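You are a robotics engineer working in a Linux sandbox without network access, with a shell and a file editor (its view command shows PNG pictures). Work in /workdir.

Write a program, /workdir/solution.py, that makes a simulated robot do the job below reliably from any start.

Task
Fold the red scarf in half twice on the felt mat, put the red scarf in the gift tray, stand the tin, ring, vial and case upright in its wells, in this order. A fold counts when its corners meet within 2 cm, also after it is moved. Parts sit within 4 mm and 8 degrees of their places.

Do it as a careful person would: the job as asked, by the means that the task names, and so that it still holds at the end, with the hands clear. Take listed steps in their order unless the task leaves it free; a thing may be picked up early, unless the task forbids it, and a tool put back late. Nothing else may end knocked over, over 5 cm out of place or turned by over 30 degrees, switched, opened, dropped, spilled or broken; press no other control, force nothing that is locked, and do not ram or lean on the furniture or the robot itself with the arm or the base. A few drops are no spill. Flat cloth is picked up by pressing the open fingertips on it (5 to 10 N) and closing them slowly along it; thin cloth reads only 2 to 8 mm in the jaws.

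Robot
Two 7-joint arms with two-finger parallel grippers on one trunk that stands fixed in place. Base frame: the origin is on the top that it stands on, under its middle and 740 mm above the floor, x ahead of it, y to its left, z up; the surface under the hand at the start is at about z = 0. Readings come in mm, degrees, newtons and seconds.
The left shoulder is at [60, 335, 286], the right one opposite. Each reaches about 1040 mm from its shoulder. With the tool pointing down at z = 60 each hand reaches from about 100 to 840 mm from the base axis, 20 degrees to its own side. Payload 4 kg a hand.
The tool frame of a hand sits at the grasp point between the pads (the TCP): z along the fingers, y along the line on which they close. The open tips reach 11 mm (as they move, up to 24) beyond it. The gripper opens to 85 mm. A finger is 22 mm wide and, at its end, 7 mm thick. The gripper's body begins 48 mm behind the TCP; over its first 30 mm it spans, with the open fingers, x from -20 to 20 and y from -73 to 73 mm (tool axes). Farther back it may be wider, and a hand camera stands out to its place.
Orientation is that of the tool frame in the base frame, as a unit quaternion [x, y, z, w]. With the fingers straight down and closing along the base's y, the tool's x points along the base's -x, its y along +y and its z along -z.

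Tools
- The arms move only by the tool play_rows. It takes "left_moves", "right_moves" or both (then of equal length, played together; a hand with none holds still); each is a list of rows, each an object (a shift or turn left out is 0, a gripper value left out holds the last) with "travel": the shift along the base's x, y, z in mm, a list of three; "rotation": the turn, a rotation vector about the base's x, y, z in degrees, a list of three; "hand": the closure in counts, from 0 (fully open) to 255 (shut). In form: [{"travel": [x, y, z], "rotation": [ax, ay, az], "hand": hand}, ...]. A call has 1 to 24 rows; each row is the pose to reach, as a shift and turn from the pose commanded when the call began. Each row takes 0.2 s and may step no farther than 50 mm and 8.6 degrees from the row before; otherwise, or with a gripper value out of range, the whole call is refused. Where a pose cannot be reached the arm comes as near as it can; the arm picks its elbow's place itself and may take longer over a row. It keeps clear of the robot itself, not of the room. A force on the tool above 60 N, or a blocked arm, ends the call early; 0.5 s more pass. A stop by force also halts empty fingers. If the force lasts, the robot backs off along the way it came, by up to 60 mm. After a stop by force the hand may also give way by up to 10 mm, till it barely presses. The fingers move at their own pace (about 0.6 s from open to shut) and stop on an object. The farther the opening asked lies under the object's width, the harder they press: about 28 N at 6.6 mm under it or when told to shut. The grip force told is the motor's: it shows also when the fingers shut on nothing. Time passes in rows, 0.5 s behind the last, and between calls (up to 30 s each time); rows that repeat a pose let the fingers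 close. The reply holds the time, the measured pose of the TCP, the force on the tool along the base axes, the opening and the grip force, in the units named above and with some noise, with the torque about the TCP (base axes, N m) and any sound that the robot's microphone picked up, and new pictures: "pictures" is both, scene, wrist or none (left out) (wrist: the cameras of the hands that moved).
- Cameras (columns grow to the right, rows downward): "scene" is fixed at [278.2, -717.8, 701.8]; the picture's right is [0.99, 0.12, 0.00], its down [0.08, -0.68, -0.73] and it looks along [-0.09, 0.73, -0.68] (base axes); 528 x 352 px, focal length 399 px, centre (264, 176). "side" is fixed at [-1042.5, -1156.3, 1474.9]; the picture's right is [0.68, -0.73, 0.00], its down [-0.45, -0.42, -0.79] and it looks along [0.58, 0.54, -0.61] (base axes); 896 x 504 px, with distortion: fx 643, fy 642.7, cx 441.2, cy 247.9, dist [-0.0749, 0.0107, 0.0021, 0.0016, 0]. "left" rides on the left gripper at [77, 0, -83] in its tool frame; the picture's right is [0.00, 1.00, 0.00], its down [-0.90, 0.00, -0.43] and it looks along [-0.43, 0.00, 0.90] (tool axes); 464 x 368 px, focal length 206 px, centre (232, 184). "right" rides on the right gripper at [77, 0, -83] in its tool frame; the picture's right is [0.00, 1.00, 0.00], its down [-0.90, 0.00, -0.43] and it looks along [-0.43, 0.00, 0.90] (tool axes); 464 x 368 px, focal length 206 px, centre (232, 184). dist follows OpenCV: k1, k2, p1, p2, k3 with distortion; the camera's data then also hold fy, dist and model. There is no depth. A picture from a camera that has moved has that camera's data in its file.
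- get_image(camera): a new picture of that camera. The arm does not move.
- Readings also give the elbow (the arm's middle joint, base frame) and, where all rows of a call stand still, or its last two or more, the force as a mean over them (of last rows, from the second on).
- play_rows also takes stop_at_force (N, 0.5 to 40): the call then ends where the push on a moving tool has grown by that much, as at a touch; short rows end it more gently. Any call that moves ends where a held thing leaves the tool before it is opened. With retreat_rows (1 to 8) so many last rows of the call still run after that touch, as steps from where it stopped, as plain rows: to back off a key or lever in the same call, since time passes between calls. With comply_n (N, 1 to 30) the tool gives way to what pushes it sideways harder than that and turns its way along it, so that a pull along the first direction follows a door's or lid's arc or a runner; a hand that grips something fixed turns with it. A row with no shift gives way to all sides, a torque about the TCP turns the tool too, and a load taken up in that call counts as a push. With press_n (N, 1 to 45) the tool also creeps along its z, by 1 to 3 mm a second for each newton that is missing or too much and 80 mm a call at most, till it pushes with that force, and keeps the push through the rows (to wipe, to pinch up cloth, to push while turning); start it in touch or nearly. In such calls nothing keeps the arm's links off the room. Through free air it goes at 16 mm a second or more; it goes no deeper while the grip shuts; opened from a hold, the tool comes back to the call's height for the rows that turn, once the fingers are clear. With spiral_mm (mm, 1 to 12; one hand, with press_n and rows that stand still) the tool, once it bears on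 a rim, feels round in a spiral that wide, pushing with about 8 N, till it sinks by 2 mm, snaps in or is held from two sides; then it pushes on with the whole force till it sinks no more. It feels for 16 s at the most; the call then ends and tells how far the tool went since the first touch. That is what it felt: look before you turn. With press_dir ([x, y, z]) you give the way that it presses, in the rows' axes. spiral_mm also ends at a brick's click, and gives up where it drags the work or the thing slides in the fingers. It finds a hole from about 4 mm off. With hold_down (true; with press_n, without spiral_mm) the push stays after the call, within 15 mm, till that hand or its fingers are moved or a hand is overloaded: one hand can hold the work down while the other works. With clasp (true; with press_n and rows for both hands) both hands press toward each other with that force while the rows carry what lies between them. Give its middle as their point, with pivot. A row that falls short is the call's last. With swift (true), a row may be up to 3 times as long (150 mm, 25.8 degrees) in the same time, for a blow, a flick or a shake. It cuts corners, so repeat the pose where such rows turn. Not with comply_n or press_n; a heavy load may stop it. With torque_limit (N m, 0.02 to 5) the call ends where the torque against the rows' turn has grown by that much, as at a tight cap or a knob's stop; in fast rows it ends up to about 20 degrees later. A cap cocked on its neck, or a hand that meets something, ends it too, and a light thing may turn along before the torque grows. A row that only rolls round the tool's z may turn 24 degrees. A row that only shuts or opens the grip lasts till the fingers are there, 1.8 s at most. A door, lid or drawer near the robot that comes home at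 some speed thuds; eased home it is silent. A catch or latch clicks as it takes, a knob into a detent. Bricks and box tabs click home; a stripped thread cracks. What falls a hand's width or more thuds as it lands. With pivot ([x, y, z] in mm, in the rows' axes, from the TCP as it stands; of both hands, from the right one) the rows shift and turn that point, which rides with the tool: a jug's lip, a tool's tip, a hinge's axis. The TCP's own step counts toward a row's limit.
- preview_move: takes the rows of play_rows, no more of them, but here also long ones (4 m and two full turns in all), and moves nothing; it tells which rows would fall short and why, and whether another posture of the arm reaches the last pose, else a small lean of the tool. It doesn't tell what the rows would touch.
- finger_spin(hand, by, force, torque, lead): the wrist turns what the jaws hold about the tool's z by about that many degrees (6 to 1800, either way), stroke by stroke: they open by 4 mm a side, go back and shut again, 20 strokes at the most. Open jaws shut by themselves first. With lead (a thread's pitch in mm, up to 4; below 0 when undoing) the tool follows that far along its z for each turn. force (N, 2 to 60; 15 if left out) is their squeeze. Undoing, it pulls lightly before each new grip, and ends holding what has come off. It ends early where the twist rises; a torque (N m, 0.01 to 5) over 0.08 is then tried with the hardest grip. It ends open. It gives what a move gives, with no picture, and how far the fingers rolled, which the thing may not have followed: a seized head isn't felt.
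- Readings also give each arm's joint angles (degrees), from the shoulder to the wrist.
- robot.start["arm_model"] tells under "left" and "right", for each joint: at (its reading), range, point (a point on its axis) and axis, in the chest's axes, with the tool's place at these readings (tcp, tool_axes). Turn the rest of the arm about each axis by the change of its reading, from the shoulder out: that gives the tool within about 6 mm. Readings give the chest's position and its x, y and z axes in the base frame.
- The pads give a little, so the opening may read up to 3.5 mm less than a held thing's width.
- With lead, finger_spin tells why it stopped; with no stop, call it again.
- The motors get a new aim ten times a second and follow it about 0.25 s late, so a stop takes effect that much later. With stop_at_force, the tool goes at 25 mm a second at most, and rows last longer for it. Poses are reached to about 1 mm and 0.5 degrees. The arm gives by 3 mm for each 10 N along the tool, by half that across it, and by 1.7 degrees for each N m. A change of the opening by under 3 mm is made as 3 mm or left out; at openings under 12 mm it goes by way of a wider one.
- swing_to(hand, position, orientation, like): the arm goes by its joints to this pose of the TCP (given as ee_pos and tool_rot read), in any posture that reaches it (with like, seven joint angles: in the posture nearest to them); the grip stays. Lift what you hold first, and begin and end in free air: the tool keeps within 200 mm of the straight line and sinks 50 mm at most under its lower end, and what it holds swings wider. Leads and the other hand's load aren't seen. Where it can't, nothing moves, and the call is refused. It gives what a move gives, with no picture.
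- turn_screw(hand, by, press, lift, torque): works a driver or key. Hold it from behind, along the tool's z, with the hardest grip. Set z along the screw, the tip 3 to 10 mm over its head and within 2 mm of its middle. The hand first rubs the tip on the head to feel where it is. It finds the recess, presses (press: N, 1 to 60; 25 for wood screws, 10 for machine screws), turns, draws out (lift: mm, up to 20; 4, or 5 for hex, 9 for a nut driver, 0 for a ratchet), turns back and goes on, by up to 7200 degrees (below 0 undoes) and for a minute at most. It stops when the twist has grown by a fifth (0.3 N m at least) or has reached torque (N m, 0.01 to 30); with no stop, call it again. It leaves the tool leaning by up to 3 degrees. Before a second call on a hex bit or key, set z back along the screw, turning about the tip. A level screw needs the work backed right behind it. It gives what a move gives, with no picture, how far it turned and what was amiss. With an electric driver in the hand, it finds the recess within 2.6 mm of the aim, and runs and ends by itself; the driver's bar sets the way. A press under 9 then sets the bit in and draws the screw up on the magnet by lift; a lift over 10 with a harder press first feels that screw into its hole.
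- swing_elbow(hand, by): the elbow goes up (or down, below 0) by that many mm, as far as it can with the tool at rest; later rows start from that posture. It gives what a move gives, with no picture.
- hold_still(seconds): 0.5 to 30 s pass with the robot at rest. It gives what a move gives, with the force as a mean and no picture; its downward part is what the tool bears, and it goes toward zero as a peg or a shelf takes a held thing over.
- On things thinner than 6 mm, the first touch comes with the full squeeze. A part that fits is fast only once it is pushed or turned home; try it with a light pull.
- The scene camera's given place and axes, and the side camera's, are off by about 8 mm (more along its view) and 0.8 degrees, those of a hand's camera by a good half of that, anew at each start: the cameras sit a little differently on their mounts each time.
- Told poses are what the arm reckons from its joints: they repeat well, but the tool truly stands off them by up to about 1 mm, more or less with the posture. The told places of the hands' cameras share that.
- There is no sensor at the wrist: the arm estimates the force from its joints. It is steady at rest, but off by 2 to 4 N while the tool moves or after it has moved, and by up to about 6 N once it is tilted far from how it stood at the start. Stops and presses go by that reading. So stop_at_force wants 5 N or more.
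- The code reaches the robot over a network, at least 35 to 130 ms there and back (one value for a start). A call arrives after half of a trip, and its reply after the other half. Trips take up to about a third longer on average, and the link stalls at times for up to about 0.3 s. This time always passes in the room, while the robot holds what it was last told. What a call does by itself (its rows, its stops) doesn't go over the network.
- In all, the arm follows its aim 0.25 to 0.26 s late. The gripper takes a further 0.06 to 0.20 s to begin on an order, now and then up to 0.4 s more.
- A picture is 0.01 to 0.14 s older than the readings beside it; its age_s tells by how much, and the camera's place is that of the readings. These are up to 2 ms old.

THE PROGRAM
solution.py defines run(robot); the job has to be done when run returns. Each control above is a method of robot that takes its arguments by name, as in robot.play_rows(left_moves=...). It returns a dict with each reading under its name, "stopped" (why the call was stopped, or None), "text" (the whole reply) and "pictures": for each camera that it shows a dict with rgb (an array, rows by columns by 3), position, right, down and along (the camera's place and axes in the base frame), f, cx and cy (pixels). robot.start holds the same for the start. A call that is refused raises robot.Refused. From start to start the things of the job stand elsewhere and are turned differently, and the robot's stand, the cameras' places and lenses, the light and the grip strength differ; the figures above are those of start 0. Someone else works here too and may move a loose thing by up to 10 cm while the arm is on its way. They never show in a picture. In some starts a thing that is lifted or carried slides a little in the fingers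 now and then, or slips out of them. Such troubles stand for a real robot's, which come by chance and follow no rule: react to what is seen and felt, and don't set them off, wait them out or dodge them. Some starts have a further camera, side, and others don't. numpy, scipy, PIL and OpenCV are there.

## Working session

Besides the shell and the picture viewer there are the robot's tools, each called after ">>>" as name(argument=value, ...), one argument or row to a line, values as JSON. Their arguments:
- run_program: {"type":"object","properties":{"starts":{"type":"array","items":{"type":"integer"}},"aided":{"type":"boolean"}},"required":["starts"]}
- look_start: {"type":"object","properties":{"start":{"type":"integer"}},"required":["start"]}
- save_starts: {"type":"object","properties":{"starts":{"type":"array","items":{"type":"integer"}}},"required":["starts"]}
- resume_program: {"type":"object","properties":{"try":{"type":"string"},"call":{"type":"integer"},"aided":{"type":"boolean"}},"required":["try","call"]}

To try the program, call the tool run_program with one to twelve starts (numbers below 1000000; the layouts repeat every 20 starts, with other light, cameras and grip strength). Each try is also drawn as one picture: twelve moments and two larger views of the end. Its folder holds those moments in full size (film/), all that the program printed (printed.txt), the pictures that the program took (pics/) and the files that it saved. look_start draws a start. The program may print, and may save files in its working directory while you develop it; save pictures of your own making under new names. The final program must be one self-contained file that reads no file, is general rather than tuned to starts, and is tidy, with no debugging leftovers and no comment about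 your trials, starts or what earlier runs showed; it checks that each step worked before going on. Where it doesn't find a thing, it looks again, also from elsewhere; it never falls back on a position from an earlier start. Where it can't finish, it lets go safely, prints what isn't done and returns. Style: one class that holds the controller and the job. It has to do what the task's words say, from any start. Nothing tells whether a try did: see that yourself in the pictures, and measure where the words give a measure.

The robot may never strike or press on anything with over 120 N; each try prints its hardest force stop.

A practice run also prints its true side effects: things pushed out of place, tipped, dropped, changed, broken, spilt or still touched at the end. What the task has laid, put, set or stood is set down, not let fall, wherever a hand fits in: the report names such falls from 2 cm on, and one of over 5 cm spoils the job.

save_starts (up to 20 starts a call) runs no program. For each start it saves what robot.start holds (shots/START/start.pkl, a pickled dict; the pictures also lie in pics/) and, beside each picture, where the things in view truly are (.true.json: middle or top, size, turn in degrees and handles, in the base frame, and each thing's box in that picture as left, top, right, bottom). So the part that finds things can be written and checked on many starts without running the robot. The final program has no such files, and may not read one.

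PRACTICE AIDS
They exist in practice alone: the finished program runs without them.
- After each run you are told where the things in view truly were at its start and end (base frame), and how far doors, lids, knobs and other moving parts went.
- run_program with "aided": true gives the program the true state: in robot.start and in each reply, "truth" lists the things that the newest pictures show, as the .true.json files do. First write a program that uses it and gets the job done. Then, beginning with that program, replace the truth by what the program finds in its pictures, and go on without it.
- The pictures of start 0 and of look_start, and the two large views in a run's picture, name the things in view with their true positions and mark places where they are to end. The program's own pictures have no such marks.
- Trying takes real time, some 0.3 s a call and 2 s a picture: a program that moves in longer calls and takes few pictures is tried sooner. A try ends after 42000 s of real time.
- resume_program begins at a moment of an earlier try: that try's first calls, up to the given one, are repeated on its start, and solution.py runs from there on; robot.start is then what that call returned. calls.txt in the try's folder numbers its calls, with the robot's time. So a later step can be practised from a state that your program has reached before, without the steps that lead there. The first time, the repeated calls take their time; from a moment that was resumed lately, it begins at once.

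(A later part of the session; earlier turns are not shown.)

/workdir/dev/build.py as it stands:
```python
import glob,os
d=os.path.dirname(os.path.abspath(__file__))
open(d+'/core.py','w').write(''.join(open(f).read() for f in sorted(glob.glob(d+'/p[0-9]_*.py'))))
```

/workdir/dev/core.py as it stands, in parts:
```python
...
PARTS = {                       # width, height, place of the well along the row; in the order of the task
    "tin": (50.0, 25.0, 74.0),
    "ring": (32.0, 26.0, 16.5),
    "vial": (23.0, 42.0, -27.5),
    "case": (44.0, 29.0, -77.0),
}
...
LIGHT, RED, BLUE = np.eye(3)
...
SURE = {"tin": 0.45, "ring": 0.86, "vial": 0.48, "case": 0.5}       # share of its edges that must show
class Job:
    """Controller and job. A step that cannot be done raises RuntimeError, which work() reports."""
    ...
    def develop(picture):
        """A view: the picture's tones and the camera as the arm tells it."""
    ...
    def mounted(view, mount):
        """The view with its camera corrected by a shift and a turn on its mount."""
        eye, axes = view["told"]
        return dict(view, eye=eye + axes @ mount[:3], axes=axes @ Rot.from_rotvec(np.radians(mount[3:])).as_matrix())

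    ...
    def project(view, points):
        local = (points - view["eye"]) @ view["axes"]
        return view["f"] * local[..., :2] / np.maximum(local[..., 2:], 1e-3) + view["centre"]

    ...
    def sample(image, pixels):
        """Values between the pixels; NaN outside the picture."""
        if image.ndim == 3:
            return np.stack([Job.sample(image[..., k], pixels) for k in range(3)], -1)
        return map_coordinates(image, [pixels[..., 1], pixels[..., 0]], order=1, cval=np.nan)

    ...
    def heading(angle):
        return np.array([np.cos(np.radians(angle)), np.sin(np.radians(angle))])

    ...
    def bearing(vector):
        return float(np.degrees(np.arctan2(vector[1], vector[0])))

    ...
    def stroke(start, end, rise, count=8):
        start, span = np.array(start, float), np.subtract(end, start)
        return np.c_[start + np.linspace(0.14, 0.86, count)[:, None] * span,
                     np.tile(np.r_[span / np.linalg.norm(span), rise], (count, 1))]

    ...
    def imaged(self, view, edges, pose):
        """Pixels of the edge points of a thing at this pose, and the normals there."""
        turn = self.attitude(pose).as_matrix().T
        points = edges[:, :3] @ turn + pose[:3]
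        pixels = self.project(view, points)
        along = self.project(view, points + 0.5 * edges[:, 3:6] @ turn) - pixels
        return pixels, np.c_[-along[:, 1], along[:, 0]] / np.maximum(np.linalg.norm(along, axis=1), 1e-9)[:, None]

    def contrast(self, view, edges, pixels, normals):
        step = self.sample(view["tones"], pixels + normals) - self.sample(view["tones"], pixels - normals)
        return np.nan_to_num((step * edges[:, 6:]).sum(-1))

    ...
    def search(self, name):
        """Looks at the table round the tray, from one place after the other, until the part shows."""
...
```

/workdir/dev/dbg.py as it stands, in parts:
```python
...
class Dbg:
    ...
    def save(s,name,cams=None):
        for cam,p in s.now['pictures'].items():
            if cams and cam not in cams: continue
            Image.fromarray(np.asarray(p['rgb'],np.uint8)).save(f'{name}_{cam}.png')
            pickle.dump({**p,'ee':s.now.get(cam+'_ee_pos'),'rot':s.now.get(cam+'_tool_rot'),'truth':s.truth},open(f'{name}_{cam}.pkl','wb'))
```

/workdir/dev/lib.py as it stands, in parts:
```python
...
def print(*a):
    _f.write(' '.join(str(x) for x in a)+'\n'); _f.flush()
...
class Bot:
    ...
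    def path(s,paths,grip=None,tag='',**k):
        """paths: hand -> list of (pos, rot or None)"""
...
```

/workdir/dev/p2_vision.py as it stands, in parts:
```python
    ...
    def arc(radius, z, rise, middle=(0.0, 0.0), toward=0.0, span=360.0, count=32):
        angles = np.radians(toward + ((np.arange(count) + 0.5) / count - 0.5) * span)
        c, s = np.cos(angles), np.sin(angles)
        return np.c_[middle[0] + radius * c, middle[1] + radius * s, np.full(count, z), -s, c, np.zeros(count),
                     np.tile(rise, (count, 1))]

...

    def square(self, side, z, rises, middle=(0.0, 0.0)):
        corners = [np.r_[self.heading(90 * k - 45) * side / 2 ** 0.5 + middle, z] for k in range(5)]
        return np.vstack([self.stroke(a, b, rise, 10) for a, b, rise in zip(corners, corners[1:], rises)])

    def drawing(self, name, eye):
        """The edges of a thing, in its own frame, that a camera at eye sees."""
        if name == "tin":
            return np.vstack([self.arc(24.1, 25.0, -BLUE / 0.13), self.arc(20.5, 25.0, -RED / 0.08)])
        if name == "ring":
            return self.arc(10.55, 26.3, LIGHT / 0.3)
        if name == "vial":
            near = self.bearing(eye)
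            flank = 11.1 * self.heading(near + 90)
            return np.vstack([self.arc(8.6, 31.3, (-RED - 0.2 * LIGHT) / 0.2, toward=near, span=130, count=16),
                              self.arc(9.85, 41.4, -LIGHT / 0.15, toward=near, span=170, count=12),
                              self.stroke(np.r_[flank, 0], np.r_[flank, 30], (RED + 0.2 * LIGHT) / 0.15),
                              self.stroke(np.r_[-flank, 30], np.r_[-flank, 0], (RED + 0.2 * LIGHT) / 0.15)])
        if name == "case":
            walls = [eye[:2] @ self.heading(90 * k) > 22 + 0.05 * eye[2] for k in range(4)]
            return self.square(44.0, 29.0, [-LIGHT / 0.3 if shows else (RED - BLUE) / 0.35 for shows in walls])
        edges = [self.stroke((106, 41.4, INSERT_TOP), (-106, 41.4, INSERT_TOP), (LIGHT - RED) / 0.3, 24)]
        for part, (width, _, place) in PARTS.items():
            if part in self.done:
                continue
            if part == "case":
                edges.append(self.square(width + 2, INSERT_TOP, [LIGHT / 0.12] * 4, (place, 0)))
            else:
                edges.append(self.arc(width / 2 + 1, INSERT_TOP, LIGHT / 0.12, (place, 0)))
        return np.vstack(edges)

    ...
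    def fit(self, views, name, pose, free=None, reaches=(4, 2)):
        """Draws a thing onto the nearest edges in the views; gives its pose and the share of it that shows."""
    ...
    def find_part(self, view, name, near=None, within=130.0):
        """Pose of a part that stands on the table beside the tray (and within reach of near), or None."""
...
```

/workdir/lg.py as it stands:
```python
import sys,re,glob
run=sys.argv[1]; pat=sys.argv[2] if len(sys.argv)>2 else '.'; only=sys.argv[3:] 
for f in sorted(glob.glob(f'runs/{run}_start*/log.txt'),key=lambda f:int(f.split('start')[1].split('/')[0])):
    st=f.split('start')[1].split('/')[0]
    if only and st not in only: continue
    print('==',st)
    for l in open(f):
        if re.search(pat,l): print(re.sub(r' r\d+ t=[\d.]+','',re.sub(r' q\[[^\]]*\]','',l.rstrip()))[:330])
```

```bash
cd /workdir && for s in 13 17 10; do python3 lg.py 039 '.' $s | grep -B3 -A9 'in_hand tin' | tail -12 | cut -c1-330; done; python3 lg.py 039 '.' 2 | tail -22 | cut -c1-150
```

```text
[88 seat ] r[366.5,-484.9,67.9] F[1,0,1] w49.2 g19 tin[367,-485,50]y167t0
[89 in_hand ] r[366.6,-484.8,68.3] F[1,0,1] w49.2 g19
R in_hand tin seen [-0.5,-0.4,0.0,0.0,0.0,0.0] 0.41 true [0.7,-0.1,-0.4] tilt 0 yaw 167.0
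[90 seat ] r[365.3,-484.5,49.8] F[1,-1,1] w49.2 g19 tin[366,-485,27]y168t0
[91 seat ] r[367.0,-485.5,45.5] F[2,2,4] w49.2 g19 S[[237,-368,4],[242,-375,4],[240,-367,4],[234,-362,6]] top38 op0.21 tin[367,-485,21]y168t0 stopped in row 5 (right hand): the force on the tool changed by as much as was asked; the commanded pose now lies on the row's line, as far along as the tool got
[92 seat ] r[366.6,-489.2,40.7] F[5,0,9] w49.2 g19 S[[239,-368,4],[244,-375,4],[242,-367,4],[236,-363,6]] top38 op0.22 tin[367,-489,21]y168t0 tray[296,-380,15]y-91t0 the right tool went since the first touch: [-0.4, -3.6, -4.5]
[93 stand ] r[366.1,-488.8,40.7] F[0,0,2] w58.0 g0 S[[239,-370,4],[244,-377,4],[243,-369,4],[237,-364,6]] top38 op0.22 tin[366,-491,21]y168t0 tray[296,-382,15]y-91t0
[94 stand ] r[363.2,-488.6,63.1] F[3,0,1] w58.0 g0
[95 stand ] r[363.8,-488.5,114.9] F[1,-1,0] w58.0 g0
[96 stand ] r[363.7,-488.7,114.3] F[1,-1,2] w58.0 g0
R seated tin seen [-0.4,-6.9,0.0,0.0,0.0,0.0] 0.4 true [-0.2,-6.1,0.5] tilt 0 yaw 168.0
[97 approach ] r[363.7,-488.4,201.0] F[2,1,2] w58.0 g0
[88 seat ] r[365.7,-186.1,68.3] F[-1,3,1] w49.6 g26 tin[366,-186,51]y39t0
[89 in_hand ] r[366.1,-186.3,68.7] F[-1,3,1] w49.6 g26 tin[367,-186,51]y39t0
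R in_hand tin seen [0.4,-0.7,0.0,0.0,0.0,0.0] 0.44 true [0.9,0.1,-0.0] tilt 0 yaw 39.0
[90 seat ] r[366.7,-184.4,50.0] F[1,2,0] w49.6 g26 tin[368,-184,32]y39t1
[91 seat ] r[366.9,-185.2,38.2] F[1,2,5] w49.6 g26 S[[330,-89,9],[351,-85,4],[321,-88,5],[326,-88,6]] top39 op0.21 tin[368,-185,21]y40t0
[92 stand ] r[366.0,-185.2,36.9] F[2,1,2] w58.5 g0 S[[330,-92,9],[352,-89,4],[322,-92,5],[326,-91,6]] top39 op0.21 tin[368,-189,21]y39t0 tray[293,-81,15]y-90t0
[93 stand ] r[366.4,-185.1,62.0] F[-1,2,2] w58.5 g0 S[[330,-92,9],[352,-89,4],[322,-92,5],[327,-91,6]] top39 op0.21
[94 stand ] r[366.4,-185.3,115.4] F[1,-2,-1] w58.5 g0
[95 stand ] r[366.4,-185.3,114.8] F[1,-2,0] w58.5 g0
R seated tin seen [0.9,-4.0,0.0,0.0,0.0,0.0] 0.47 true [1.5,-3.8,0.5] tilt 0 yaw 39.0
[96 approach ] r[366.1,-185.0,200.8] F[0,2,-1] w58.5 g0
[97 search ] r[412.8,-255.8,329.2] F[1,1,1] w85.1 g0
[89 seat ] r[366.8,-184.8,67.4] F[-1,1,-3] w49.9 g31 tin[367,-184,49]y-70t0
[90 in_hand ] r[366.8,-184.8,67.8] F[-1,1,-3] w49.9 g32 tin[367,-184,50]y-70t0
R in_hand tin seen [-0.0,-0.1,0.0,0.0,0.0,0.0] 0.43 true [0.3,0.7,0.3] tilt 0 yaw -70.0
[91 seat ] r[367.0,-184.2,55.0] F[0,0,7] w41.2 g1 tin[365,-184,21]y-79t0
[92 seat ] r[367.0,-184.4,55.3] F[0,0,0] w40.9 g0 stopped in row 3 (right hand): the force on the tool changed by as much as was asked; the commanded pose now lies on the row's line, as far along as the tool got
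[93 seat ] r[365.2,-181.4,54.1] F[-3,-1,7] w45.0 g2 S[[327,-91,4],[326,-88,5],[321,-97,4],[325,-94,6]] top34 op0.21 tin[365,-185,20]y-79t0 the right tool went since the first touch: [-2.0, 2.9, -0.8]
[94 stand ] r[365.2,-181.4,54.1] F[0,0,-2] w58.3 g0 tin[365,-185,21]y-79t0
[95 stand ] r[365.3,-181.3,76.4] F[0,0,-2] w58.3 g0
[96 stand ] r[365.3,-181.5,115.8] F[0,1,-1] w58.3 g0
[97 stand ] r[365.4,-181.5,114.9] F[0,0,-2] w58.3 g0
R seated tin seen [-1.9,-0.2,0.0,0.0,0.0,0.0] 0.41 true [-1.5,0.1,0.5] tilt 0 yaw -79.0
[98 approach ] r[365.0,-181.4,200.5] F[0,1,-2] w58.3 g0
[157 approach ] r[159.9,-542.3,143.6] F[0,0,0] w48.3 g0
[158 approach ] r[160.4,-542.4,143.9] F[0,0,0] w48.3 g0
[159 approach ] r[159.8,-542.2,199.8] F[0,0,0] w48.3 g0
[160 search ] r[413.3,-453.6,330.3] F[0,0,0] w85.2 g0
[161 search ] r[412.8,-453.8,330.2] F[0,0,0] w85.2 g0
[162 approach ] r[160.5,-543.4,143.4] F[0,1,0] w48.3 g0
[163 approach ] r[160.6,-543.3,143.4] F[0,0,0] w48.3 g0
[164 approach ] r[160.3,-543.4,200.2] F[0,1,-2] w48.3 g0
[165 search ] r[412.8,-455.2,330.0] F[-1,2,0] w85.2 g0
[166 search ] r[412.8,-453.4,329.8] F[-1,1,0] w85.2 g0
[167 approach ] r[161.0,-542.7,143.9] F[0,1,1] w48.3 g0
[168 approach ] r[161.7,-542.4,144.2] F[1,1,1] w48.3 g0
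[169 approach ] r[161.5,-542.6,199.7] F[0,2,0] w48.3 g0
[170 search ] r[412.6,-454.9,329.7] F[1,0,0] w85.2 g0
[171 search ] r[413.2,-454.2,329.7] F[1,1,0] w85.2 g0
[172 approach ] r[159.5,-542.8,143.7] F[0,1,-1] w48.3 g0
[173 approach ] r[160.5,-543.2,143.9] F[0,1,-1] w48.3 g0
R END ring [-148,-156,-8] tilt 0 yaw -142.0
R FAIL RuntimeError: the ring does not keep still
[174 let_go ] l[350.4,351.9,360.1] F[0,-2,0] w85.2 g0
[175 let_go ] r[160.5,-543.2,143.9] F[0,1,-1] w73.2 g0
[176 let_go ] r[159.6,-542.5,199.6] F[0,0,0] w73.2 g0
```

```bash
cd /workdir && ls runs/039_start2/*approach*.png | tail -3; ls runs/039_start5/*.png | tail -12; ls runs/039_start180/*.png | tail -8; cat sheet.py
```

```text
runs/039_start2/v163_approach_right.png
runs/039_start2/v168_approach_right.png
runs/039_start2/v173_approach_right.png
runs/039_start5/v158_approach_right.png
runs/039_start5/v161_search_right.png
runs/039_start5/v163_approach_right.png
runs/039_start5/v166_search_right.png
runs/039_start5/v168_search_right.png
runs/039_start5/v170_approach_right.png
runs/039_start5/v173_search_right.png
runs/039_start5/v175_search_right.png
runs/039_start5/v177_approach_right.png
runs/039_start5/v179_approach_right.png
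runs/039_start5/v182_search_right.png
runs/039_start5/v184_approach_right.png
runs/039_start180/v080_measure_wells_right.png
runs/039_start180/v082_measure_wells_right.png
runs/039_start180/v085_search_right.png
runs/039_start180/v087_approach_right.png
runs/039_start180/v089_approach_right.png
runs/039_start180/v094_in_hand_right.png
runs/039_start180/v097_in_hand_right.png
runs/039_start180/v103_stand_right.png
import sys
from PIL import Image, ImageDraw
# usage: sheet.py out cols scale files...
import os
out,cols,sc=sys.argv[1],int(sys.argv[2]),float(sys.argv[3]); fs=[f for f in sys.argv[4:] if os.path.exists(f)]
ims=[Image.open(f).convert('RGB') for f in fs]
ims=[i.resize((int(i.width*sc),int(i.height*sc)),Image.LANCZOS) for i in ims]
w=max(i.width for i in ims);h=max(i.height for i in ims)
W=Image.new('RGB',(w*cols,h*((len(ims)+cols-1)//cols)))
for k,(i,f) in enumerate(zip(ims,fs)):
    ImageDraw.Draw(i).text((3,3),f[5:],fill=(255,255,0))
    W.paste(i,(w*(k%cols),h*(k//cols)))
W.save(out)
```

```bash
cd /workdir && python3 sheet.py pics/a.png 3 1 runs/039_start2/v171_search_right.png runs/039_start2/v173_approach_right.png runs/039_start5/v175_search_right.png runs/039_start5/v177_approach_right.png runs/039_start5/v179_approach_right.png runs/039_start180/v085_search_right.png
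```

```text
(no output)
```

View /workdir/pics/a.png

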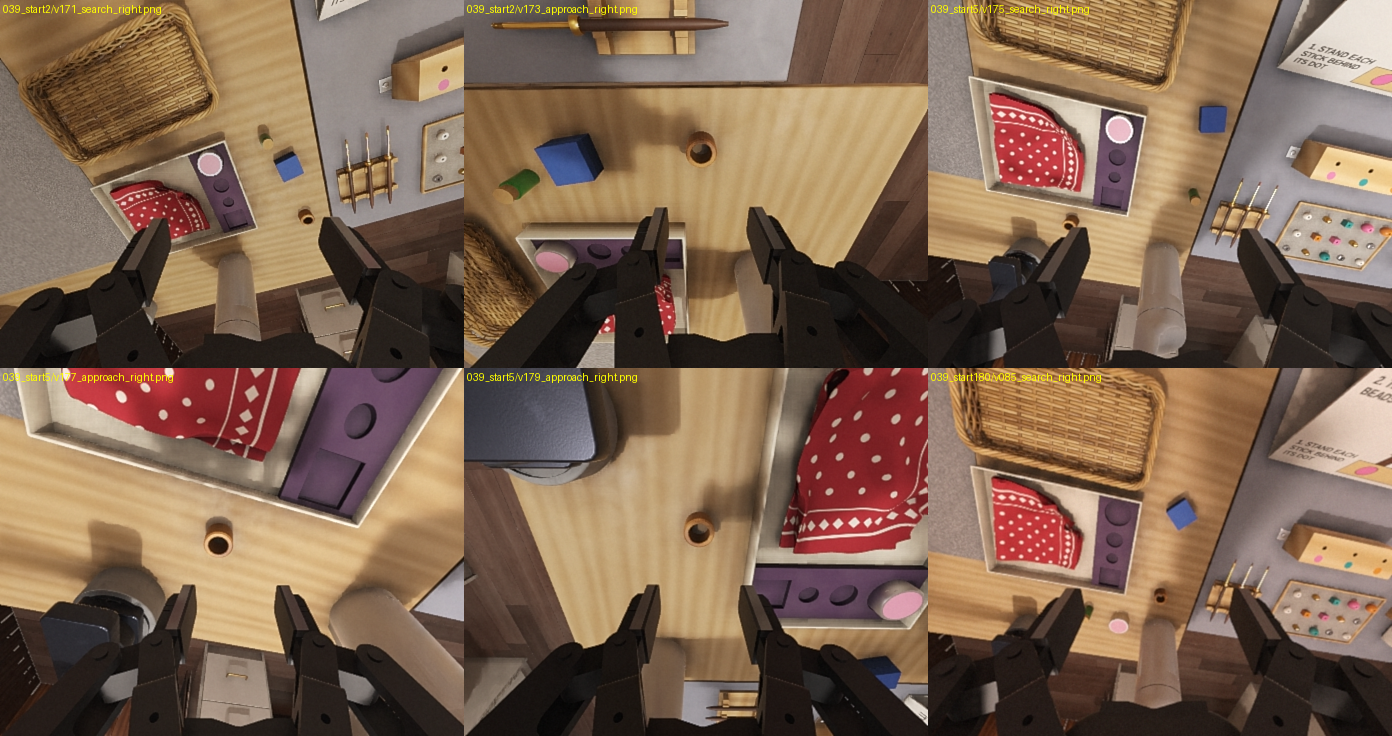

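```bash
cd /workdir && cat > dev/ds.py <<'E'
"""dataset of saved right-hand views with truth"""
import glob,pickle,numpy as np,sys,re
from PIL import Image
sys.path.insert(0,'/workdir/dev')
import core
from core import *
NAMES=dict(tin='hair pin tin',ring='wooden scarf ring',vial='glitter vial',case='brooch case')
def job():
    j=Job.__new__(Job); j.done=[]; j.loose={}; j.insert=None; j.chest=np.array([0,0,286.]); j.shoulder={'right':np.array([60,-335,286.]),'left':np.array([60,335,286.])}
    return j
def load(f):
    d=pickle.load(open(f,'rb')); d['rgb']=np.array(Image.open(f[:-4]+'.png').convert('RGB'))
    v=Job.mounted(Job.develop(d),d['mount'] if d.get('mount') is not None else np.zeros(6)); v['d']=d; v['f_']=f
    return v
def files(runs,tags):
    return [f for r in runs for f in sorted(glob.glob(f'/workdir/runs/{r}_start*/v*_right.pkl')) if re.search(tags,f.split('/')[-1])]
def true(v,name):
    t=v['d']['truth'].get(NAMES[name]); n=int(re.search(r'/v(\d+)_',v['f_']).group(1))
    if t is None: return None
    return dict(t,foot=np.array(t['centre'])-[0,0,PARTS[name][1]/2],fresh=t['n']==n)
E
cat > /tmp/c.py <<'E'
import sys; sys.path.insert(0,'/workdir/dev')
from ds import *
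tiles=[];seen=set()
for f in files(['027','039'],'search|approach|stand|in_hand'):
    v=load(f); t=true(v,'ring')
    if not t or not t['fresh']: continue
    p=Job.project(v,np.array(t['centre'])); 
    if not(25<p[0]<440 and 25<p[1]<300): continue
    dist=np.linalg.norm(v['eye']-t['centre']); key=(f.split('/')[3],int(dist/70),int(t['centre'][2]/8))
    if key in seen: continue
    seen.add(key); r=int(30*v['f']/((np.array(t['centre'])-v['eye'])@v['axes'][:,2]))+1
    c=cv2.getRectSubPix(v['d']['rgb'],(2*r,2*r),tuple(map(float,p))); tiles.append(cv2.resize(c,(84,84),interpolation=cv2.INTER_CUBIC))
print(len(tiles)); tiles=tiles[:112]; tiles+=[np.zeros((84,84,3),np.uint8)]*(-len(tiles)%16)
Image.fromarray(np.vstack([np.hstack(tiles[i:i+16]) for i in range(0,len(tiles),16)])).save('/workdir/pics/a.png')
E
python3 /tmp/c.py; python3 - <<'E'
import pickle,glob
d=pickle.load(open('/workdir/runs/039_start2/v173_approach_right.pkl','rb'))
for k,v in d['truth'].items(): print(k,{a:b for a,b in v.items() if a not in('name',)})
E
```

```text
147
red scarf {'centre': [291.0, -238.0, 10.0], 'corners': [[213.0, -161.0, 16.0], [210.0, -321.0, 15.0], [320.0, -310.0, 22.0], [379.0, -157.0, 11.0]], 'top_z': 34.0, 'own_corners': [[330.0, -292.0, 13.0], [329.0, -283.0, 4.0], [323.0, -287.0, 9.0], [323.0, -293.0, 12.0]], 'lies_open': 0.21, 'n': 173}
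felt mat_top {'top': [460.0, 173.0, 3.0], 'size': [580.0, 540.0], 'yaw': 90.0, 'n': 61}
gift tray_top {'top': [293.0, -239.0, 4.0], 'size': [214.0, 212.0], 'yaw': 90.0, 'n': 173}
hair pin tin {'centre': [367.0, -386.0, 21.0], 'size': [50.0, 50.0, 25.0], 'yaw': -147.0, 'tilt': 0, 'foot_top_z': [8.0, 33.0], 'n': 173}
wooden scarf ring {'centre': [162.0, -542.0, 13.0], 'size': [32.0, 32.0, 26.0], 'yaw': -142.0, 'tilt': 0, 'foot_top_z': [0.0, 26.0], 'n': 173}
glitter vial {'centre': [370.0, -502.0, 21.0], 'size': [23.0, 23.0, 42.0], 'yaw': 82.0, 'tilt': 0, 'foot_top_z': [0.0, 42.0], 'n': 173}
brooch case {'centre': [302.0, -531.0, 15.0], 'size': [44.0, 44.0, 29.0], 'yaw': -171.0, 'tilt': 0, 'foot_top_z': [0.0, 29.0], 'n': 173}
gift tray {'centre': [293.0, -279.0, 15.0], 'size': [300.0, 218.0, 30.0], 'yaw': -90.0, 'tilt': 0, 'foot_top_z': [0.0, 30.0], 'n': 173}
small wicker basket {'centre': [531.0, -291.0, 20.0], 'size': [320.0, 170.0, 40.0], 'yaw': -88.0, 'tilt': 0, 'foot_top_z': [0.0, 40.0], 'n': 171}
bare hair stick {'centre': [232.0, -722.0, 22.0], 'size': [13.0, 13.0, 179.0], 'yaw': -90.0, 'tilt': 90, 'foot_top_z': [15.0, 29.0], 'n': 173}
stick rest {'centre': [210.0, -685.0, 11.0], 'size': [115.0, 85.0, 22.0], 'yaw': -90.0, 'tilt': 0, 'foot_top_z': [0.0, 22.0], 'n': 173}
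hair stick pattern card {'centre': [619.0, -845.0, 133.0], 'size': [420.0, 193.0, 265.0], 'yaw': -90.0, 'tilt': 0, 'foot_top_z': [0.0, 265.0], 'n': 86}
folded teal t-shirt {'centre': [355.0, 572.0, 10.0], 'size': [189.0, 229.0, 21.0], 'yaw': -91.0, 'tilt': 0, 'foot_top_z': [-2.0, 22.0], 'n': 173}
wicker basket {'centre': [645.0, 643.0, 45.0], 'size': [330.0, 250.0, 90.0], 'yaw': -90.0, 'tilt': 0, 'foot_top_z': [0.0, 90.0], 'n': 36}
teal t-shirt {'centre': [648.0, 652.0, 40.0], 'corners': [[547.0, 703.0, 12.0], [695.0, 534.0, 16.0], [746.0, 608.0, 10.0], [577.0, 751.0, 12.0]], 'top_z': 119.0, 'own_corners': [[569.0, 647.0, 9.0], [641.0, 656.0, 9.0], [697.0, 554.0, 9.0], [593.0, 729.0, 9.0]], 'lies_open': 0.2, 'neck': [732.0, 630.0, 13.0], 'n': 36}
pearl bead {'centre': [260.0, -830.0, 11.0], 'size': [18.0, 18.0, 13.0], 'yaw': -90.0, 'tilt': 0, 'foot_top_z': [4.0, 17.0], 'n': 173}
spacer bead {'centre': [160.0, -830.0, 8.0], 'size': [17.0, 17.0, 8.0], 'yaw': -90.0, 'tilt': 0, 'foot_top_z': [4.0, 12.0], 'n': 173}
```

View /workdir/pics/a.png

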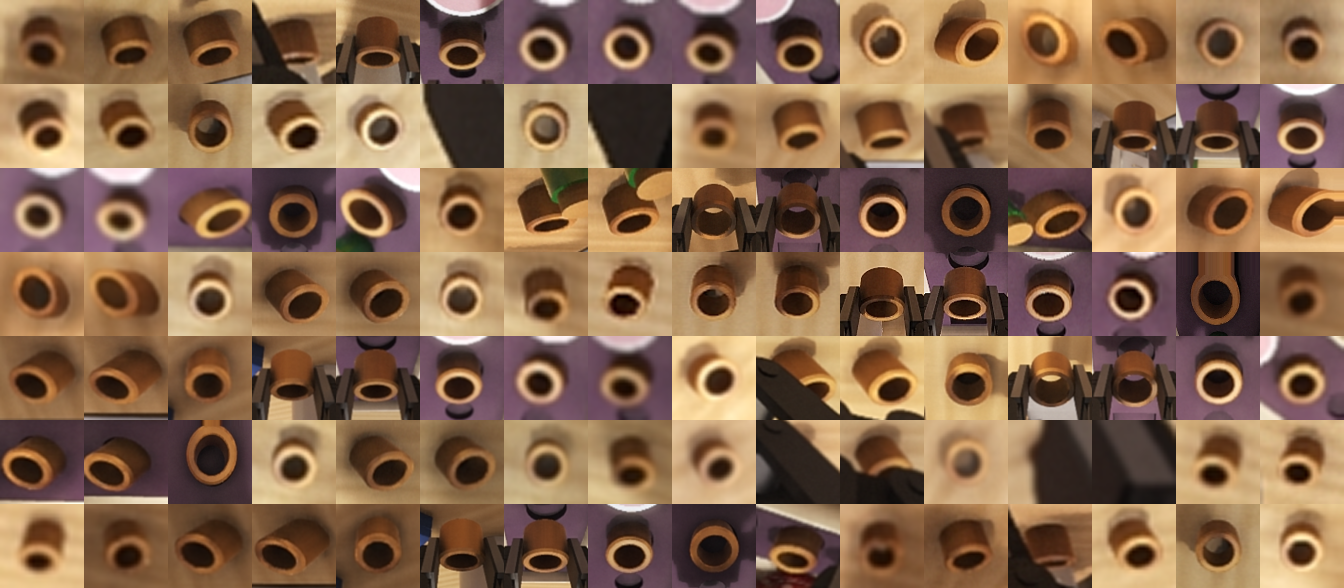

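```bash
cd /workdir && cat > /tmp/c.py <<'E'
import sys; sys.path.insert(0,'/workdir/dev')
from ds import *
j=job(); R={}
V=[]
for f in files(['027','039'],'search|approach'):
    v=load(f); t=true(v,'ring')
    if not t or not t['fresh'] or t['foot'][2]>2 or t['tilt']>3: continue
    p=Job.project(v,np.array(t['centre']))
    if not(25<p[0]<440 and 25<p[1]<200): continue
    pose=np.r_[t['foot'][:2],0,0,0,0]; pose,s=j.fit([v],'ring',pose,reaches=(2,1.5))
    if s<.8: continue
    eye=v['eye']-pose[:3]; near=j.bearing(eye); dist=np.linalg.norm(eye); slope=np.linalg.norm(eye[:2])/eye[2]
    for r in (14,14.5,15,15.5,16,16.5):
      fl=r*j.heading(near+90)
      E={'foot':j.arc(r,1,RED,toward=near,span=170,count=12),'far':j.arc(r,25,RED,toward=near+180,span=170,count=12),
         'flank':np.vstack([j.stroke(np.r_[fl,25],np.r_[fl,0],RED),j.stroke(np.r_[-fl,0],np.r_[-fl,25],RED)]),
         'neartop':j.arc(r,25.5,RED,toward=near,span=130,count=12),'bore':j.arc(r-5,26.3,RED)}
      for k,e in E.items():
        px,n=j.imaged(v,e,pose); st=j.sample(v['tones'],px+n)-j.sample(v['tones'],px-n)
        R.setdefault((k,dist>300,r),[]).append(st)
for k in sorted(R):
    a=np.vstack(R[k]); a=a[~np.isnan(a).any(1)]
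    print(k,len(R[k]),np.round(np.median(a,0),2),np.round(a.std(0),2))
E
python3 /tmp/c.py; python3 lg.py 027 'R in_hand' | grep -v == | awk '{print $3,$5,$6,$8,$10}' | sed 's/,0.0,0.0,0.0,[-0-9.]*\]/]/' | awk '{split($4,a,/[][,]/); if (a[2]^2+a[3]^2+a[4]^2>4 || $5>2) print}'
```

```text
('bore', np.False_, 14) 50 [ 0.33  0.04 -0.12] [0.3  0.1  0.17]
('bore', np.False_, 14.5) 50 [ 0.64 -0.04 -0.02] [0.33 0.1  0.16]
('bore', np.False_, 15) 50 [ 0.86 -0.1   0.14] [0.36 0.1  0.16]
('bore', np.False_, 15.5) 50 [ 0.96 -0.14  0.22] [0.37 0.1  0.17]
('bore', np.False_, 16) 50 [ 0.86 -0.13  0.21] [0.34 0.09 0.15]
('bore', np.False_, 16.5) 50 [ 0.64 -0.09  0.13] [0.27 0.07 0.11]
('bore', np.True_, 14) 36 [ 0.96 -0.13  0.17] [0.32 0.12 0.17]
('bore', np.True_, 14.5) 36 [ 1.04 -0.16  0.23] [0.3  0.11 0.16]
('bore', np.True_, 15) 36 [ 1.04 -0.17  0.26] [0.31 0.1  0.16]
('bore', np.True_, 15.5) 36 [ 0.96 -0.16  0.25] [0.33 0.1  0.15]
('bore', np.True_, 16) 36 [ 0.84 -0.14  0.22] [0.33 0.09 0.14]
('bore', np.True_, 16.5) 36 [ 0.67 -0.11  0.15] [0.32 0.08 0.13]
('far', np.False_, 14) 50 [ 0.02 -0.02 -0.01] [0.16 0.03 0.05]
('far', np.False_, 14.5) 50 [-0.01 -0.03  0.01] [0.15 0.04 0.05]
('far', np.False_, 15) 50 [ 0.   -0.04  0.04] [0.15 0.04 0.05]
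('far', np.False_, 15.5) 50 [ 0.03 -0.05  0.06] [0.16 0.04 0.05]
('far', np.False_, 16) 50 [ 0.06 -0.06  0.07] [0.14 0.04 0.05]
('far', np.False_, 16.5) 50 [ 0.07 -0.07  0.08] [0.11 0.03 0.04]
('far', np.True_, 14) 36 [ 0.13 -0.03  0.01] [0.21 0.04 0.06]
('far', np.True_, 14.5) 36 [ 0.06 -0.03 -0.  ] [0.18 0.04 0.05]
('far', np.True_, 15) 36 [ 0.03 -0.03 -0.  ] [0.16 0.04 0.04]
('far', np.True_, 15.5) 36 [ 0.01 -0.03  0.  ] [0.13 0.03 0.04]
('far', np.True_, 16) 36 [ 0.   -0.03  0.01] [0.11 0.03 0.04]
('far', np.True_, 16.5) 36 [ 0.   -0.03  0.02] [0.1  0.03 0.04]
('flank', np.False_, 14) 50 [ 0.11 -0.01  0.01] [0.17 0.06 0.09]
('flank', np.False_, 14.5) 50 [ 0.07  0.02 -0.03] [0.2  0.06 0.09]
('flank', np.False_, 15) 50 [-0.    0.06 -0.09] [0.22 0.06 0.08]
('flank', np.False_, 15.5) 50 [-0.07  0.09 -0.12] [0.23 0.06 0.07]
('flank', np.False_, 16) 50 [-0.12  0.1  -0.13] [0.21 0.05 0.06]
('flank', np.False_, 16.5) 50 [-0.14  0.09 -0.12] [0.17 0.03 0.05]
('flank', np.True_, 14) 36 [ 0.06 -0.01  0.04] [0.21 0.06 0.09]
('flank', np.True_, 14.5) 36 [ 0.08 -0.    0.02] [0.21 0.06 0.09]
('flank', np.True_, 15) 36 [0.06 0.01 0.01] [0.21 0.06 0.09]
('flank', np.True_, 15.5) 36 [ 0.04  0.03 -0.02] [0.21 0.06 0.09]
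('flank', np.True_, 16) 36 [-0.    0.04 -0.03] [0.19 0.05 0.08]
('flank', np.True_, 16.5) 36 [-0.03  0.05 -0.05] [0.17 0.05 0.07]
('foot', np.False_, 14) 50 [ 0.2  -0.1   0.12] [0.16 0.04 0.05]
('foot', np.False_, 14.5) 50 [ 0.29 -0.13  0.15] [0.2  0.04 0.06]
('foot', np.False_, 15) 50 [ 0.35 -0.14  0.16] [0.22 0.04 0.06]
('foot', np.False_, 15.5) 50 [ 0.34 -0.13  0.14] [0.21 0.04 0.06]
('foot', np.False_, 16) 50 [ 0.29 -0.11  0.1 ] [0.17 0.04 0.05]
('foot', np.False_, 16.5) 50 [ 0.21 -0.07  0.06] [0.13 0.03 0.04]
('foot', np.True_, 14) 36 [ 0.36 -0.14  0.18] [0.35 0.1  0.14]
('foot', np.True_, 14.5) 36 [ 0.42 -0.15  0.19] [0.33 0.09 0.12]
('foot', np.True_, 15) 36 [ 0.45 -0.16  0.2 ] [0.3  0.08 0.11]
('foot', np.True_, 15.5) 36 [ 0.45 -0.15  0.19] [0.26 0.07 0.09]
('foot', np.True_, 16) 36 [ 0.43 -0.14  0.17] [0.22 0.06 0.08]
('foot', np.True_, 16.5) 36 [ 0.38 -0.12  0.14] [0.19 0.05 0.07]
('neartop', np.False_, 14) 50 [-0.21  0.06 -0.09] [0.14 0.04 0.06]
('neartop', np.False_, 14.5) 50 [-0.22  0.06 -0.07] [0.14 0.04 0.07]
('neartop', np.False_, 15) 50 [-0.23  0.05 -0.06] [0.13 0.04 0.07]
('neartop', np.False_, 15.5) 50 [-0.26  0.05 -0.06] [0.16 0.05 0.07]
('neartop', np.False_, 16) 50 [-0.26  0.04 -0.05] [0.2  0.07 0.09]
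('neartop', np.False_, 16.5) 50 [-0.22  0.02 -0.02] [0.22 0.08 0.11]
('neartop', np.True_, 14) 36 [-0.29  0.09 -0.13] [0.25 0.06 0.08]
('neartop', np.True_, 14.5) 36 [-0.4   0.11 -0.15] [0.24 0.07 0.09]
('neartop', np.True_, 15) 36 [-0.44  0.12 -0.16] [0.25 0.08 0.11]
('neartop', np.True_, 15.5) 36 [-0.47  0.11 -0.16] [0.26 0.09 0.12]
('neartop', np.True_, 16) 36 [-0.44  0.1  -0.15] [0.3  0.1  0.14]
('neartop', np.True_, 16.5) 36 [-0.41  0.08 -0.11] [0.33 0.11 0.16]
tin [1.9,5.9] 0.24 [0.1,1.4,-10.4] 1
tin [2.9,-0.1] 0.51 [-0.1,-0.5,-4.6] 0
vial [2.7,-0.8] 0.74 [0.6,-0.5,-2.7] 0
ring [0.0,3.0] 1.0 [-0.2,-1.7,-2.3] 1
ring [2.6,0.8] 1.0 [-1.5,0.4,-1.4] 1
tin [-0.9,1.1] 0.43 [-2.8,-0.5,0.9] 1
ring [0.9,-0.3] 1.0 [-3.0,0.4,0.2] 0
ring [1.4,0.9] 1.0 [-2.4,-0.9,-0.1] 0
```

```bash
cd /workdir && python3 - <<'E'
import re
p='dev/p2_vision.py'; s=open(p).read()
old=s[s.index('        if name == "ring":\n'):s.index('        if name == "case":\n            walls')]
new='''        near = self.bearing(eye)
        if name == "ring":
            return np.vstack([self.arc(10.55, 26.3, LIGHT / 0.3, count=24), self.flanks(16.2, 25, near, (RED - BLUE) / 0.1),
                              self.arc(15.2, 1.0, (BLUE - RED) / 0.15, toward=near, span=170, count=12),
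                              self.arc(16.2, 25.0, (BLUE - RED) / 0.08, toward=near + 180, span=170, count=6)])
        if name == "vial":
            return np.vstack([self.arc(8.6, 31.3, (-RED - 0.2 * LIGHT) / 0.2, toward=near, span=130, count=16),
                              self.arc(9.85, 41.4, -LIGHT / 0.15, toward=near, span=170, count=12),
                              self.flanks(11.1, 30, near, -(RED + 0.2 * LIGHT) / 0.15)])
'''
s=s.replace(old,new)
s=s.replace('''    def square(self, side, z,''','''    def flanks(self, radius, height, toward, rise):
        """The two sides of an upright cylinder that is seen from this bearing; the tones rise inward."""
        flank = radius * self.heading(toward + 90)
        return np.vstack([self.stroke(np.r_[flank, height], np.r_[flank, 0], rise, 6),
                          self.stroke(np.r_[-flank, 0], np.r_[-flank, height], rise, 6)])

    def square(self, side, z,''')
open(p,'w').write(s)
E
python3 dev/build.py; cat > dev/ev.py <<'E'
import sys; sys.path.insert(0,'/workdir/dev')
from ds import *
from multiprocessing import Pool
import time
name=sys.argv[1]; core.SURE[name]=0
def one(f):
    j=job(); v=load(f); t=true(v,name); j.insert=v['d']['insert']
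    if not t or j.insert is None: return
    got=[]; fit=j.fit
    def spy(*a,**k):
        r=fit(*a,**k); got.append(r); return r
    j.fit=spy; t0=time.time(); j.find_part(v,name)
    p=Job.project(v,np.array(t['centre'])); vis=t['fresh'] and t['foot'][2]<2 and 10<p[0]<454 and 10<p[1]<205
    tr=[(s,np.linalg.norm(q[:2]-t['foot'][:2])) for q,s in got if np.linalg.norm(q[:2]-t['foot'][:2])<9]
    fa=[(s,q) for q,s in got if np.linalg.norm(q[:2]-t['foot'][:2])>=9]
    return f[14:-10],vis,np.linalg.norm(v['eye']-t['centre']),max(tr,default=(0,0)),max(fa,key=lambda x:x[0],default=(0,None)),time.time()-t0
R=[r for r in Pool(6).map(one,files(sys.argv[2:],'search|approach')) if r]
print(len(R),'time',np.mean([r[5] for r in R]))
for lo,hi in((0,190),(190,300),(300,900)):
    a=np.array([r[3] for r in R if r[1] and lo<r[2]<=hi]); print(lo,len(a),'support pct',np.round(np.percentile(a[:,0],[0,2,5,10,25,50]),2),'err',np.round(np.percentile(a[:,1],[50,90,100]),1))
for r in sorted([r for r in R if r[1]],key=lambda r:r[3][0])[:8]: print(' weak',r[0],round(r[2]),np.round(r[3],2))
for r in sorted(R,key=lambda r:-r[4][0])[:8]: print(' false',r[0],round(r[4][0],2),np.round(r[4][1][:2]),'true',round(r[3][0],2))
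E
nproc; python3 dev/ev.py ring 027 039
```

```text
2
350 time 0.5339445011956351
0 12 support pct [0.96 0.96 0.97 0.97 0.99 0.99] err [1.  1.9 2.8]
190 66 support pct [0.86 0.88 0.88 0.89 0.9  0.93] err [0.4 1.1 2.4]
300 47 support pct [0.45 0.49 0.52 0.57 0.68 0.75] err [1.4 2.7 3.8]
 weak 039_start5/v184_approach 320 [0.45 1.39]
 weak 039_start5/v119_approach 320 [0.49 1.95]
 weak 039_start5/v163_approach 321 [0.52 1.71]
 weak 039_start5/v135_approach 322 [0.52 1.65]
 weak 027_start730/v034_approach 322 [0.56 1.92]
 weak 027_start730/v053_search 425 [0.58 1.85]
 weak 039_start13/v101_search 407 [0.64 1.41]
 weak 027_start730/v032_search 426 [0.65 1.74]
 false 027_start737/v032_search 0.75 [ 467. -221.] true 1.0
 false 027_start0/v173_approach 0.72 [ 195. -432.] true 0
 false 027_start0/v211_approach 0.69 [ 194. -431.] true 0
 false 027_start0/v187_approach 0.68 [ 194. -430.] true 0
 false 027_start0/v194_approach 0.68 [ 220. -428.] true 0
 false 039_start5/v078_search 0.67 [ 463. -247.] true 0
 false 039_start8/v158_search 0.67 [ 440. -219.] true 0
 false 039_start17/v106_search 0.67 [ 468. -229.] true 1.0
```

```bash
cd /workdir && cat > dev/ev.py <<'E'
import sys; sys.path.insert(0,'/workdir/dev')
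from ds import *
from multiprocessing import Pool
import time
for n in PARTS: core.SURE[n]=0
def rough(j,v,name,q):
    e=j.arc(0.7*PARTS[name][0]+10,0,LIGHT,count=48); px,n=j.imaged(v,e,np.r_[q[:3],0,0,0])
    a=np.abs(j.contrast(v,e,px,n)); b=np.abs(j.contrast(v,e,px,n[:,::-1]*[1,-1])); return np.median(np.hypot(a,b))
def one(f):
    j=job(); v=load(f); j.insert=v['d']['insert']; out=[]
    fit=j.fit
    for name in PARTS:
        t=true(v,name)
        if not t or j.insert is None: continue
        got=[]
        def spy(*a,**k):
            r=fit(*a,**k); got.append(r); return r
        j.fit=spy; t0=time.time(); j.find_part(v,name)
        p=Job.project(v,np.array(t['centre'])); vis=t['fresh'] and t['foot'][2]<2 and 10<p[0]<454 and 10<p[1]<205
        for q,s in got: out.append((name,f[14:-10],vis,np.linalg.norm(v['eye']-q[:3]),s,np.linalg.norm(q[:2]-t['foot'][:2]),rough(j,v,name,q),q[0],q[1],t['fresh']))
        if not got: out.append((name,f[14:-10],vis,300,0,999,0,0,0,0))
    return out
R=sum(Pool(2).map(one,files(sys.argv[1:],'search|approach')),[]); pickle.dump(R,open('/tmp/R.pkl','wb'))
E
cat > dev/ev2.py <<'E'
import pickle,numpy as np
R=pickle.load(open('/tmp/R.pkl','rb'))
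for name in('tin','ring','vial','case'):
    print('##',name); A=[r for r in R if r[0]==name]; T={}
    for r in A:
        if r[2]: T.setdefault(r[1],[]).append(r)
    T=[max(v,key=lambda r:r[4]*(r[5]<9)) for v in T.values()]; print(' missed',[r[1] for r in T if r[5]>=9][:6]); T=[r for r in T if r[5]<9]
    for lo,hi in((0,190),(190,300),(300,900)):
        a=np.array([r[4:7] for r in T if lo<r[3]<=hi]); F=sorted([r for r in A if r[5]>=9 and lo<r[3]<=hi and r[6]<0.1],key=lambda r:-r[4])
        print(' ',lo,len(a),'sup',np.round(np.percentile(a[:,0],[0,3,10,50]),2),'err',np.round(np.percentile(a[:,1],[50,90,100]),1),'rough',np.round(np.percentile(a[:,2],[50,95,100]),2),'false',[(r[1][:3]+r[1][9:r[1].index('/')+5],round(r[4],2),round(r[7]),round(r[8])) for r in F[:3]])
E
time python3 dev/ev.py 027 039; python3 dev/ev2.py
```

```text
## tin
 missed []
  0 21 sup [0.77 0.82 0.88 0.99] err [0.6 1.3 1.7] rough [0.02 0.03 0.03] false [('03918/v145', 0.11, 239, -433), ('039760/v100', 0.1, 282, -405), ('039760/v105', 0.09, 273, -429)]
  190 30 sup [0.9  0.9  0.96 1.  ] err [0.8 1.3 1.6] rough [0.02 0.03 0.03] false [('0274/v100', 0.21, 362, -655), ('0270/v159', 0.19, 29, -30), ('027738/v050', 0.19, 225, -411)]
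  300 15 sup [0.55 0.63 0.78 0.99] err [1.3 3.1 3.8] rough [0.03 0.05 0.05] false [('03917/v104', 0.32, 24, -81), ('0270/v226', 0.28, 122, -117), ('027726/v057', 0.28, 53, -710)]
## ring
 missed []
  0 10 sup [0.96 0.96 0.97 0.99] err [1.  1.9 2.8] rough [0.03 0.04 0.04] false [('0392/v081', 0.42, 547, -425), ('039760/v143', 0.38, 413, -221), ('027737/v055', 0.38, 110, -163)]
  190 68 sup [0.86 0.88 0.89 0.93] err [0.4 1.2 2.4] rough [0.03 0.05 0.06] false [('027720/v098', 0.47, 445, -215), ('027720/v098', 0.47, 434, -202), ('0395/v080', 0.46, 582, -251)]
  300 47 sup [0.45 0.5  0.57 0.75] err [1.4 2.7 3.8] rough [0.03 0.05 0.05] false [('027737/v032', 0.75, 467, -221), ('0395/v078', 0.67, 463, -247), ('027720/v032', 0.67, 439, -208)]
## vial
 missed ['027_start0/v149_approach', '027_start0/v154_approach', '027_start0/v159_approach', '027_start0/v166_approach', '027_start0/v199_approach', '027_start0/v206_approach']
  0 12 sup [0.64 0.65 0.66 0.79] err [0.7 1.1 1.2] rough [0.02 0.03 0.03] false [('03918/v140', 0.27, 154, -201), ('03918/v140', 0.27, 154, -187), ('027720/v100', 0.26, 453, -209)]
  190 21 sup [0.74 0.75 0.79 0.87] err [0.9 1.4 2.7] rough [0.03 0.04 0.05] false [('0274/v085', 0.49, 490, -655), ('0270/v149', 0.42, -51, -36), ('0270/v159', 0.41, -51, -35)]
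  300 102 sup [0.53 0.65 0.68 0.87] err [0.6 1.8 3.7] rough [0.04 0.06 0.14] false [('0395/v119', 0.82, 408, -363), ('0395/v135', 0.81, 408, -363), ('02716/v095', 0.57, 308, -393)]
## case
 missed []
  0 8 sup [0.99 0.99 0.99 1.  ] err [1.3 1.7 1.9] rough [0.03 0.04 0.04] false [('0393/v084', 0.06, 110, -147), ('027723/v036', 0.03, 112, -170), ('027723/v036', 0.02, 109, -169)]
  190 73 sup [0.78 0.89 0.96 1.  ] err [1.3 1.9 4.4] rough [0.03 0.04 0.05] false [('027737/v055', 0.39, 218, -305), ('027737/v055', 0.39, 218, -305), ('027738/v050', 0.27, 205, -265)]
  300 132 sup [0.48 0.83 0.94 1.  ] err [0.5 1.5 2.9] rough [0.04 0.06 0.09] false [('0395/v184', 0.96, 411, -345), ('027723/v032', 0.59, 109, -149), ('027737/v053', 0.59, 206, -314)]
real	1m5.475s
user	1m57.269s
sys	0m0.199s
```

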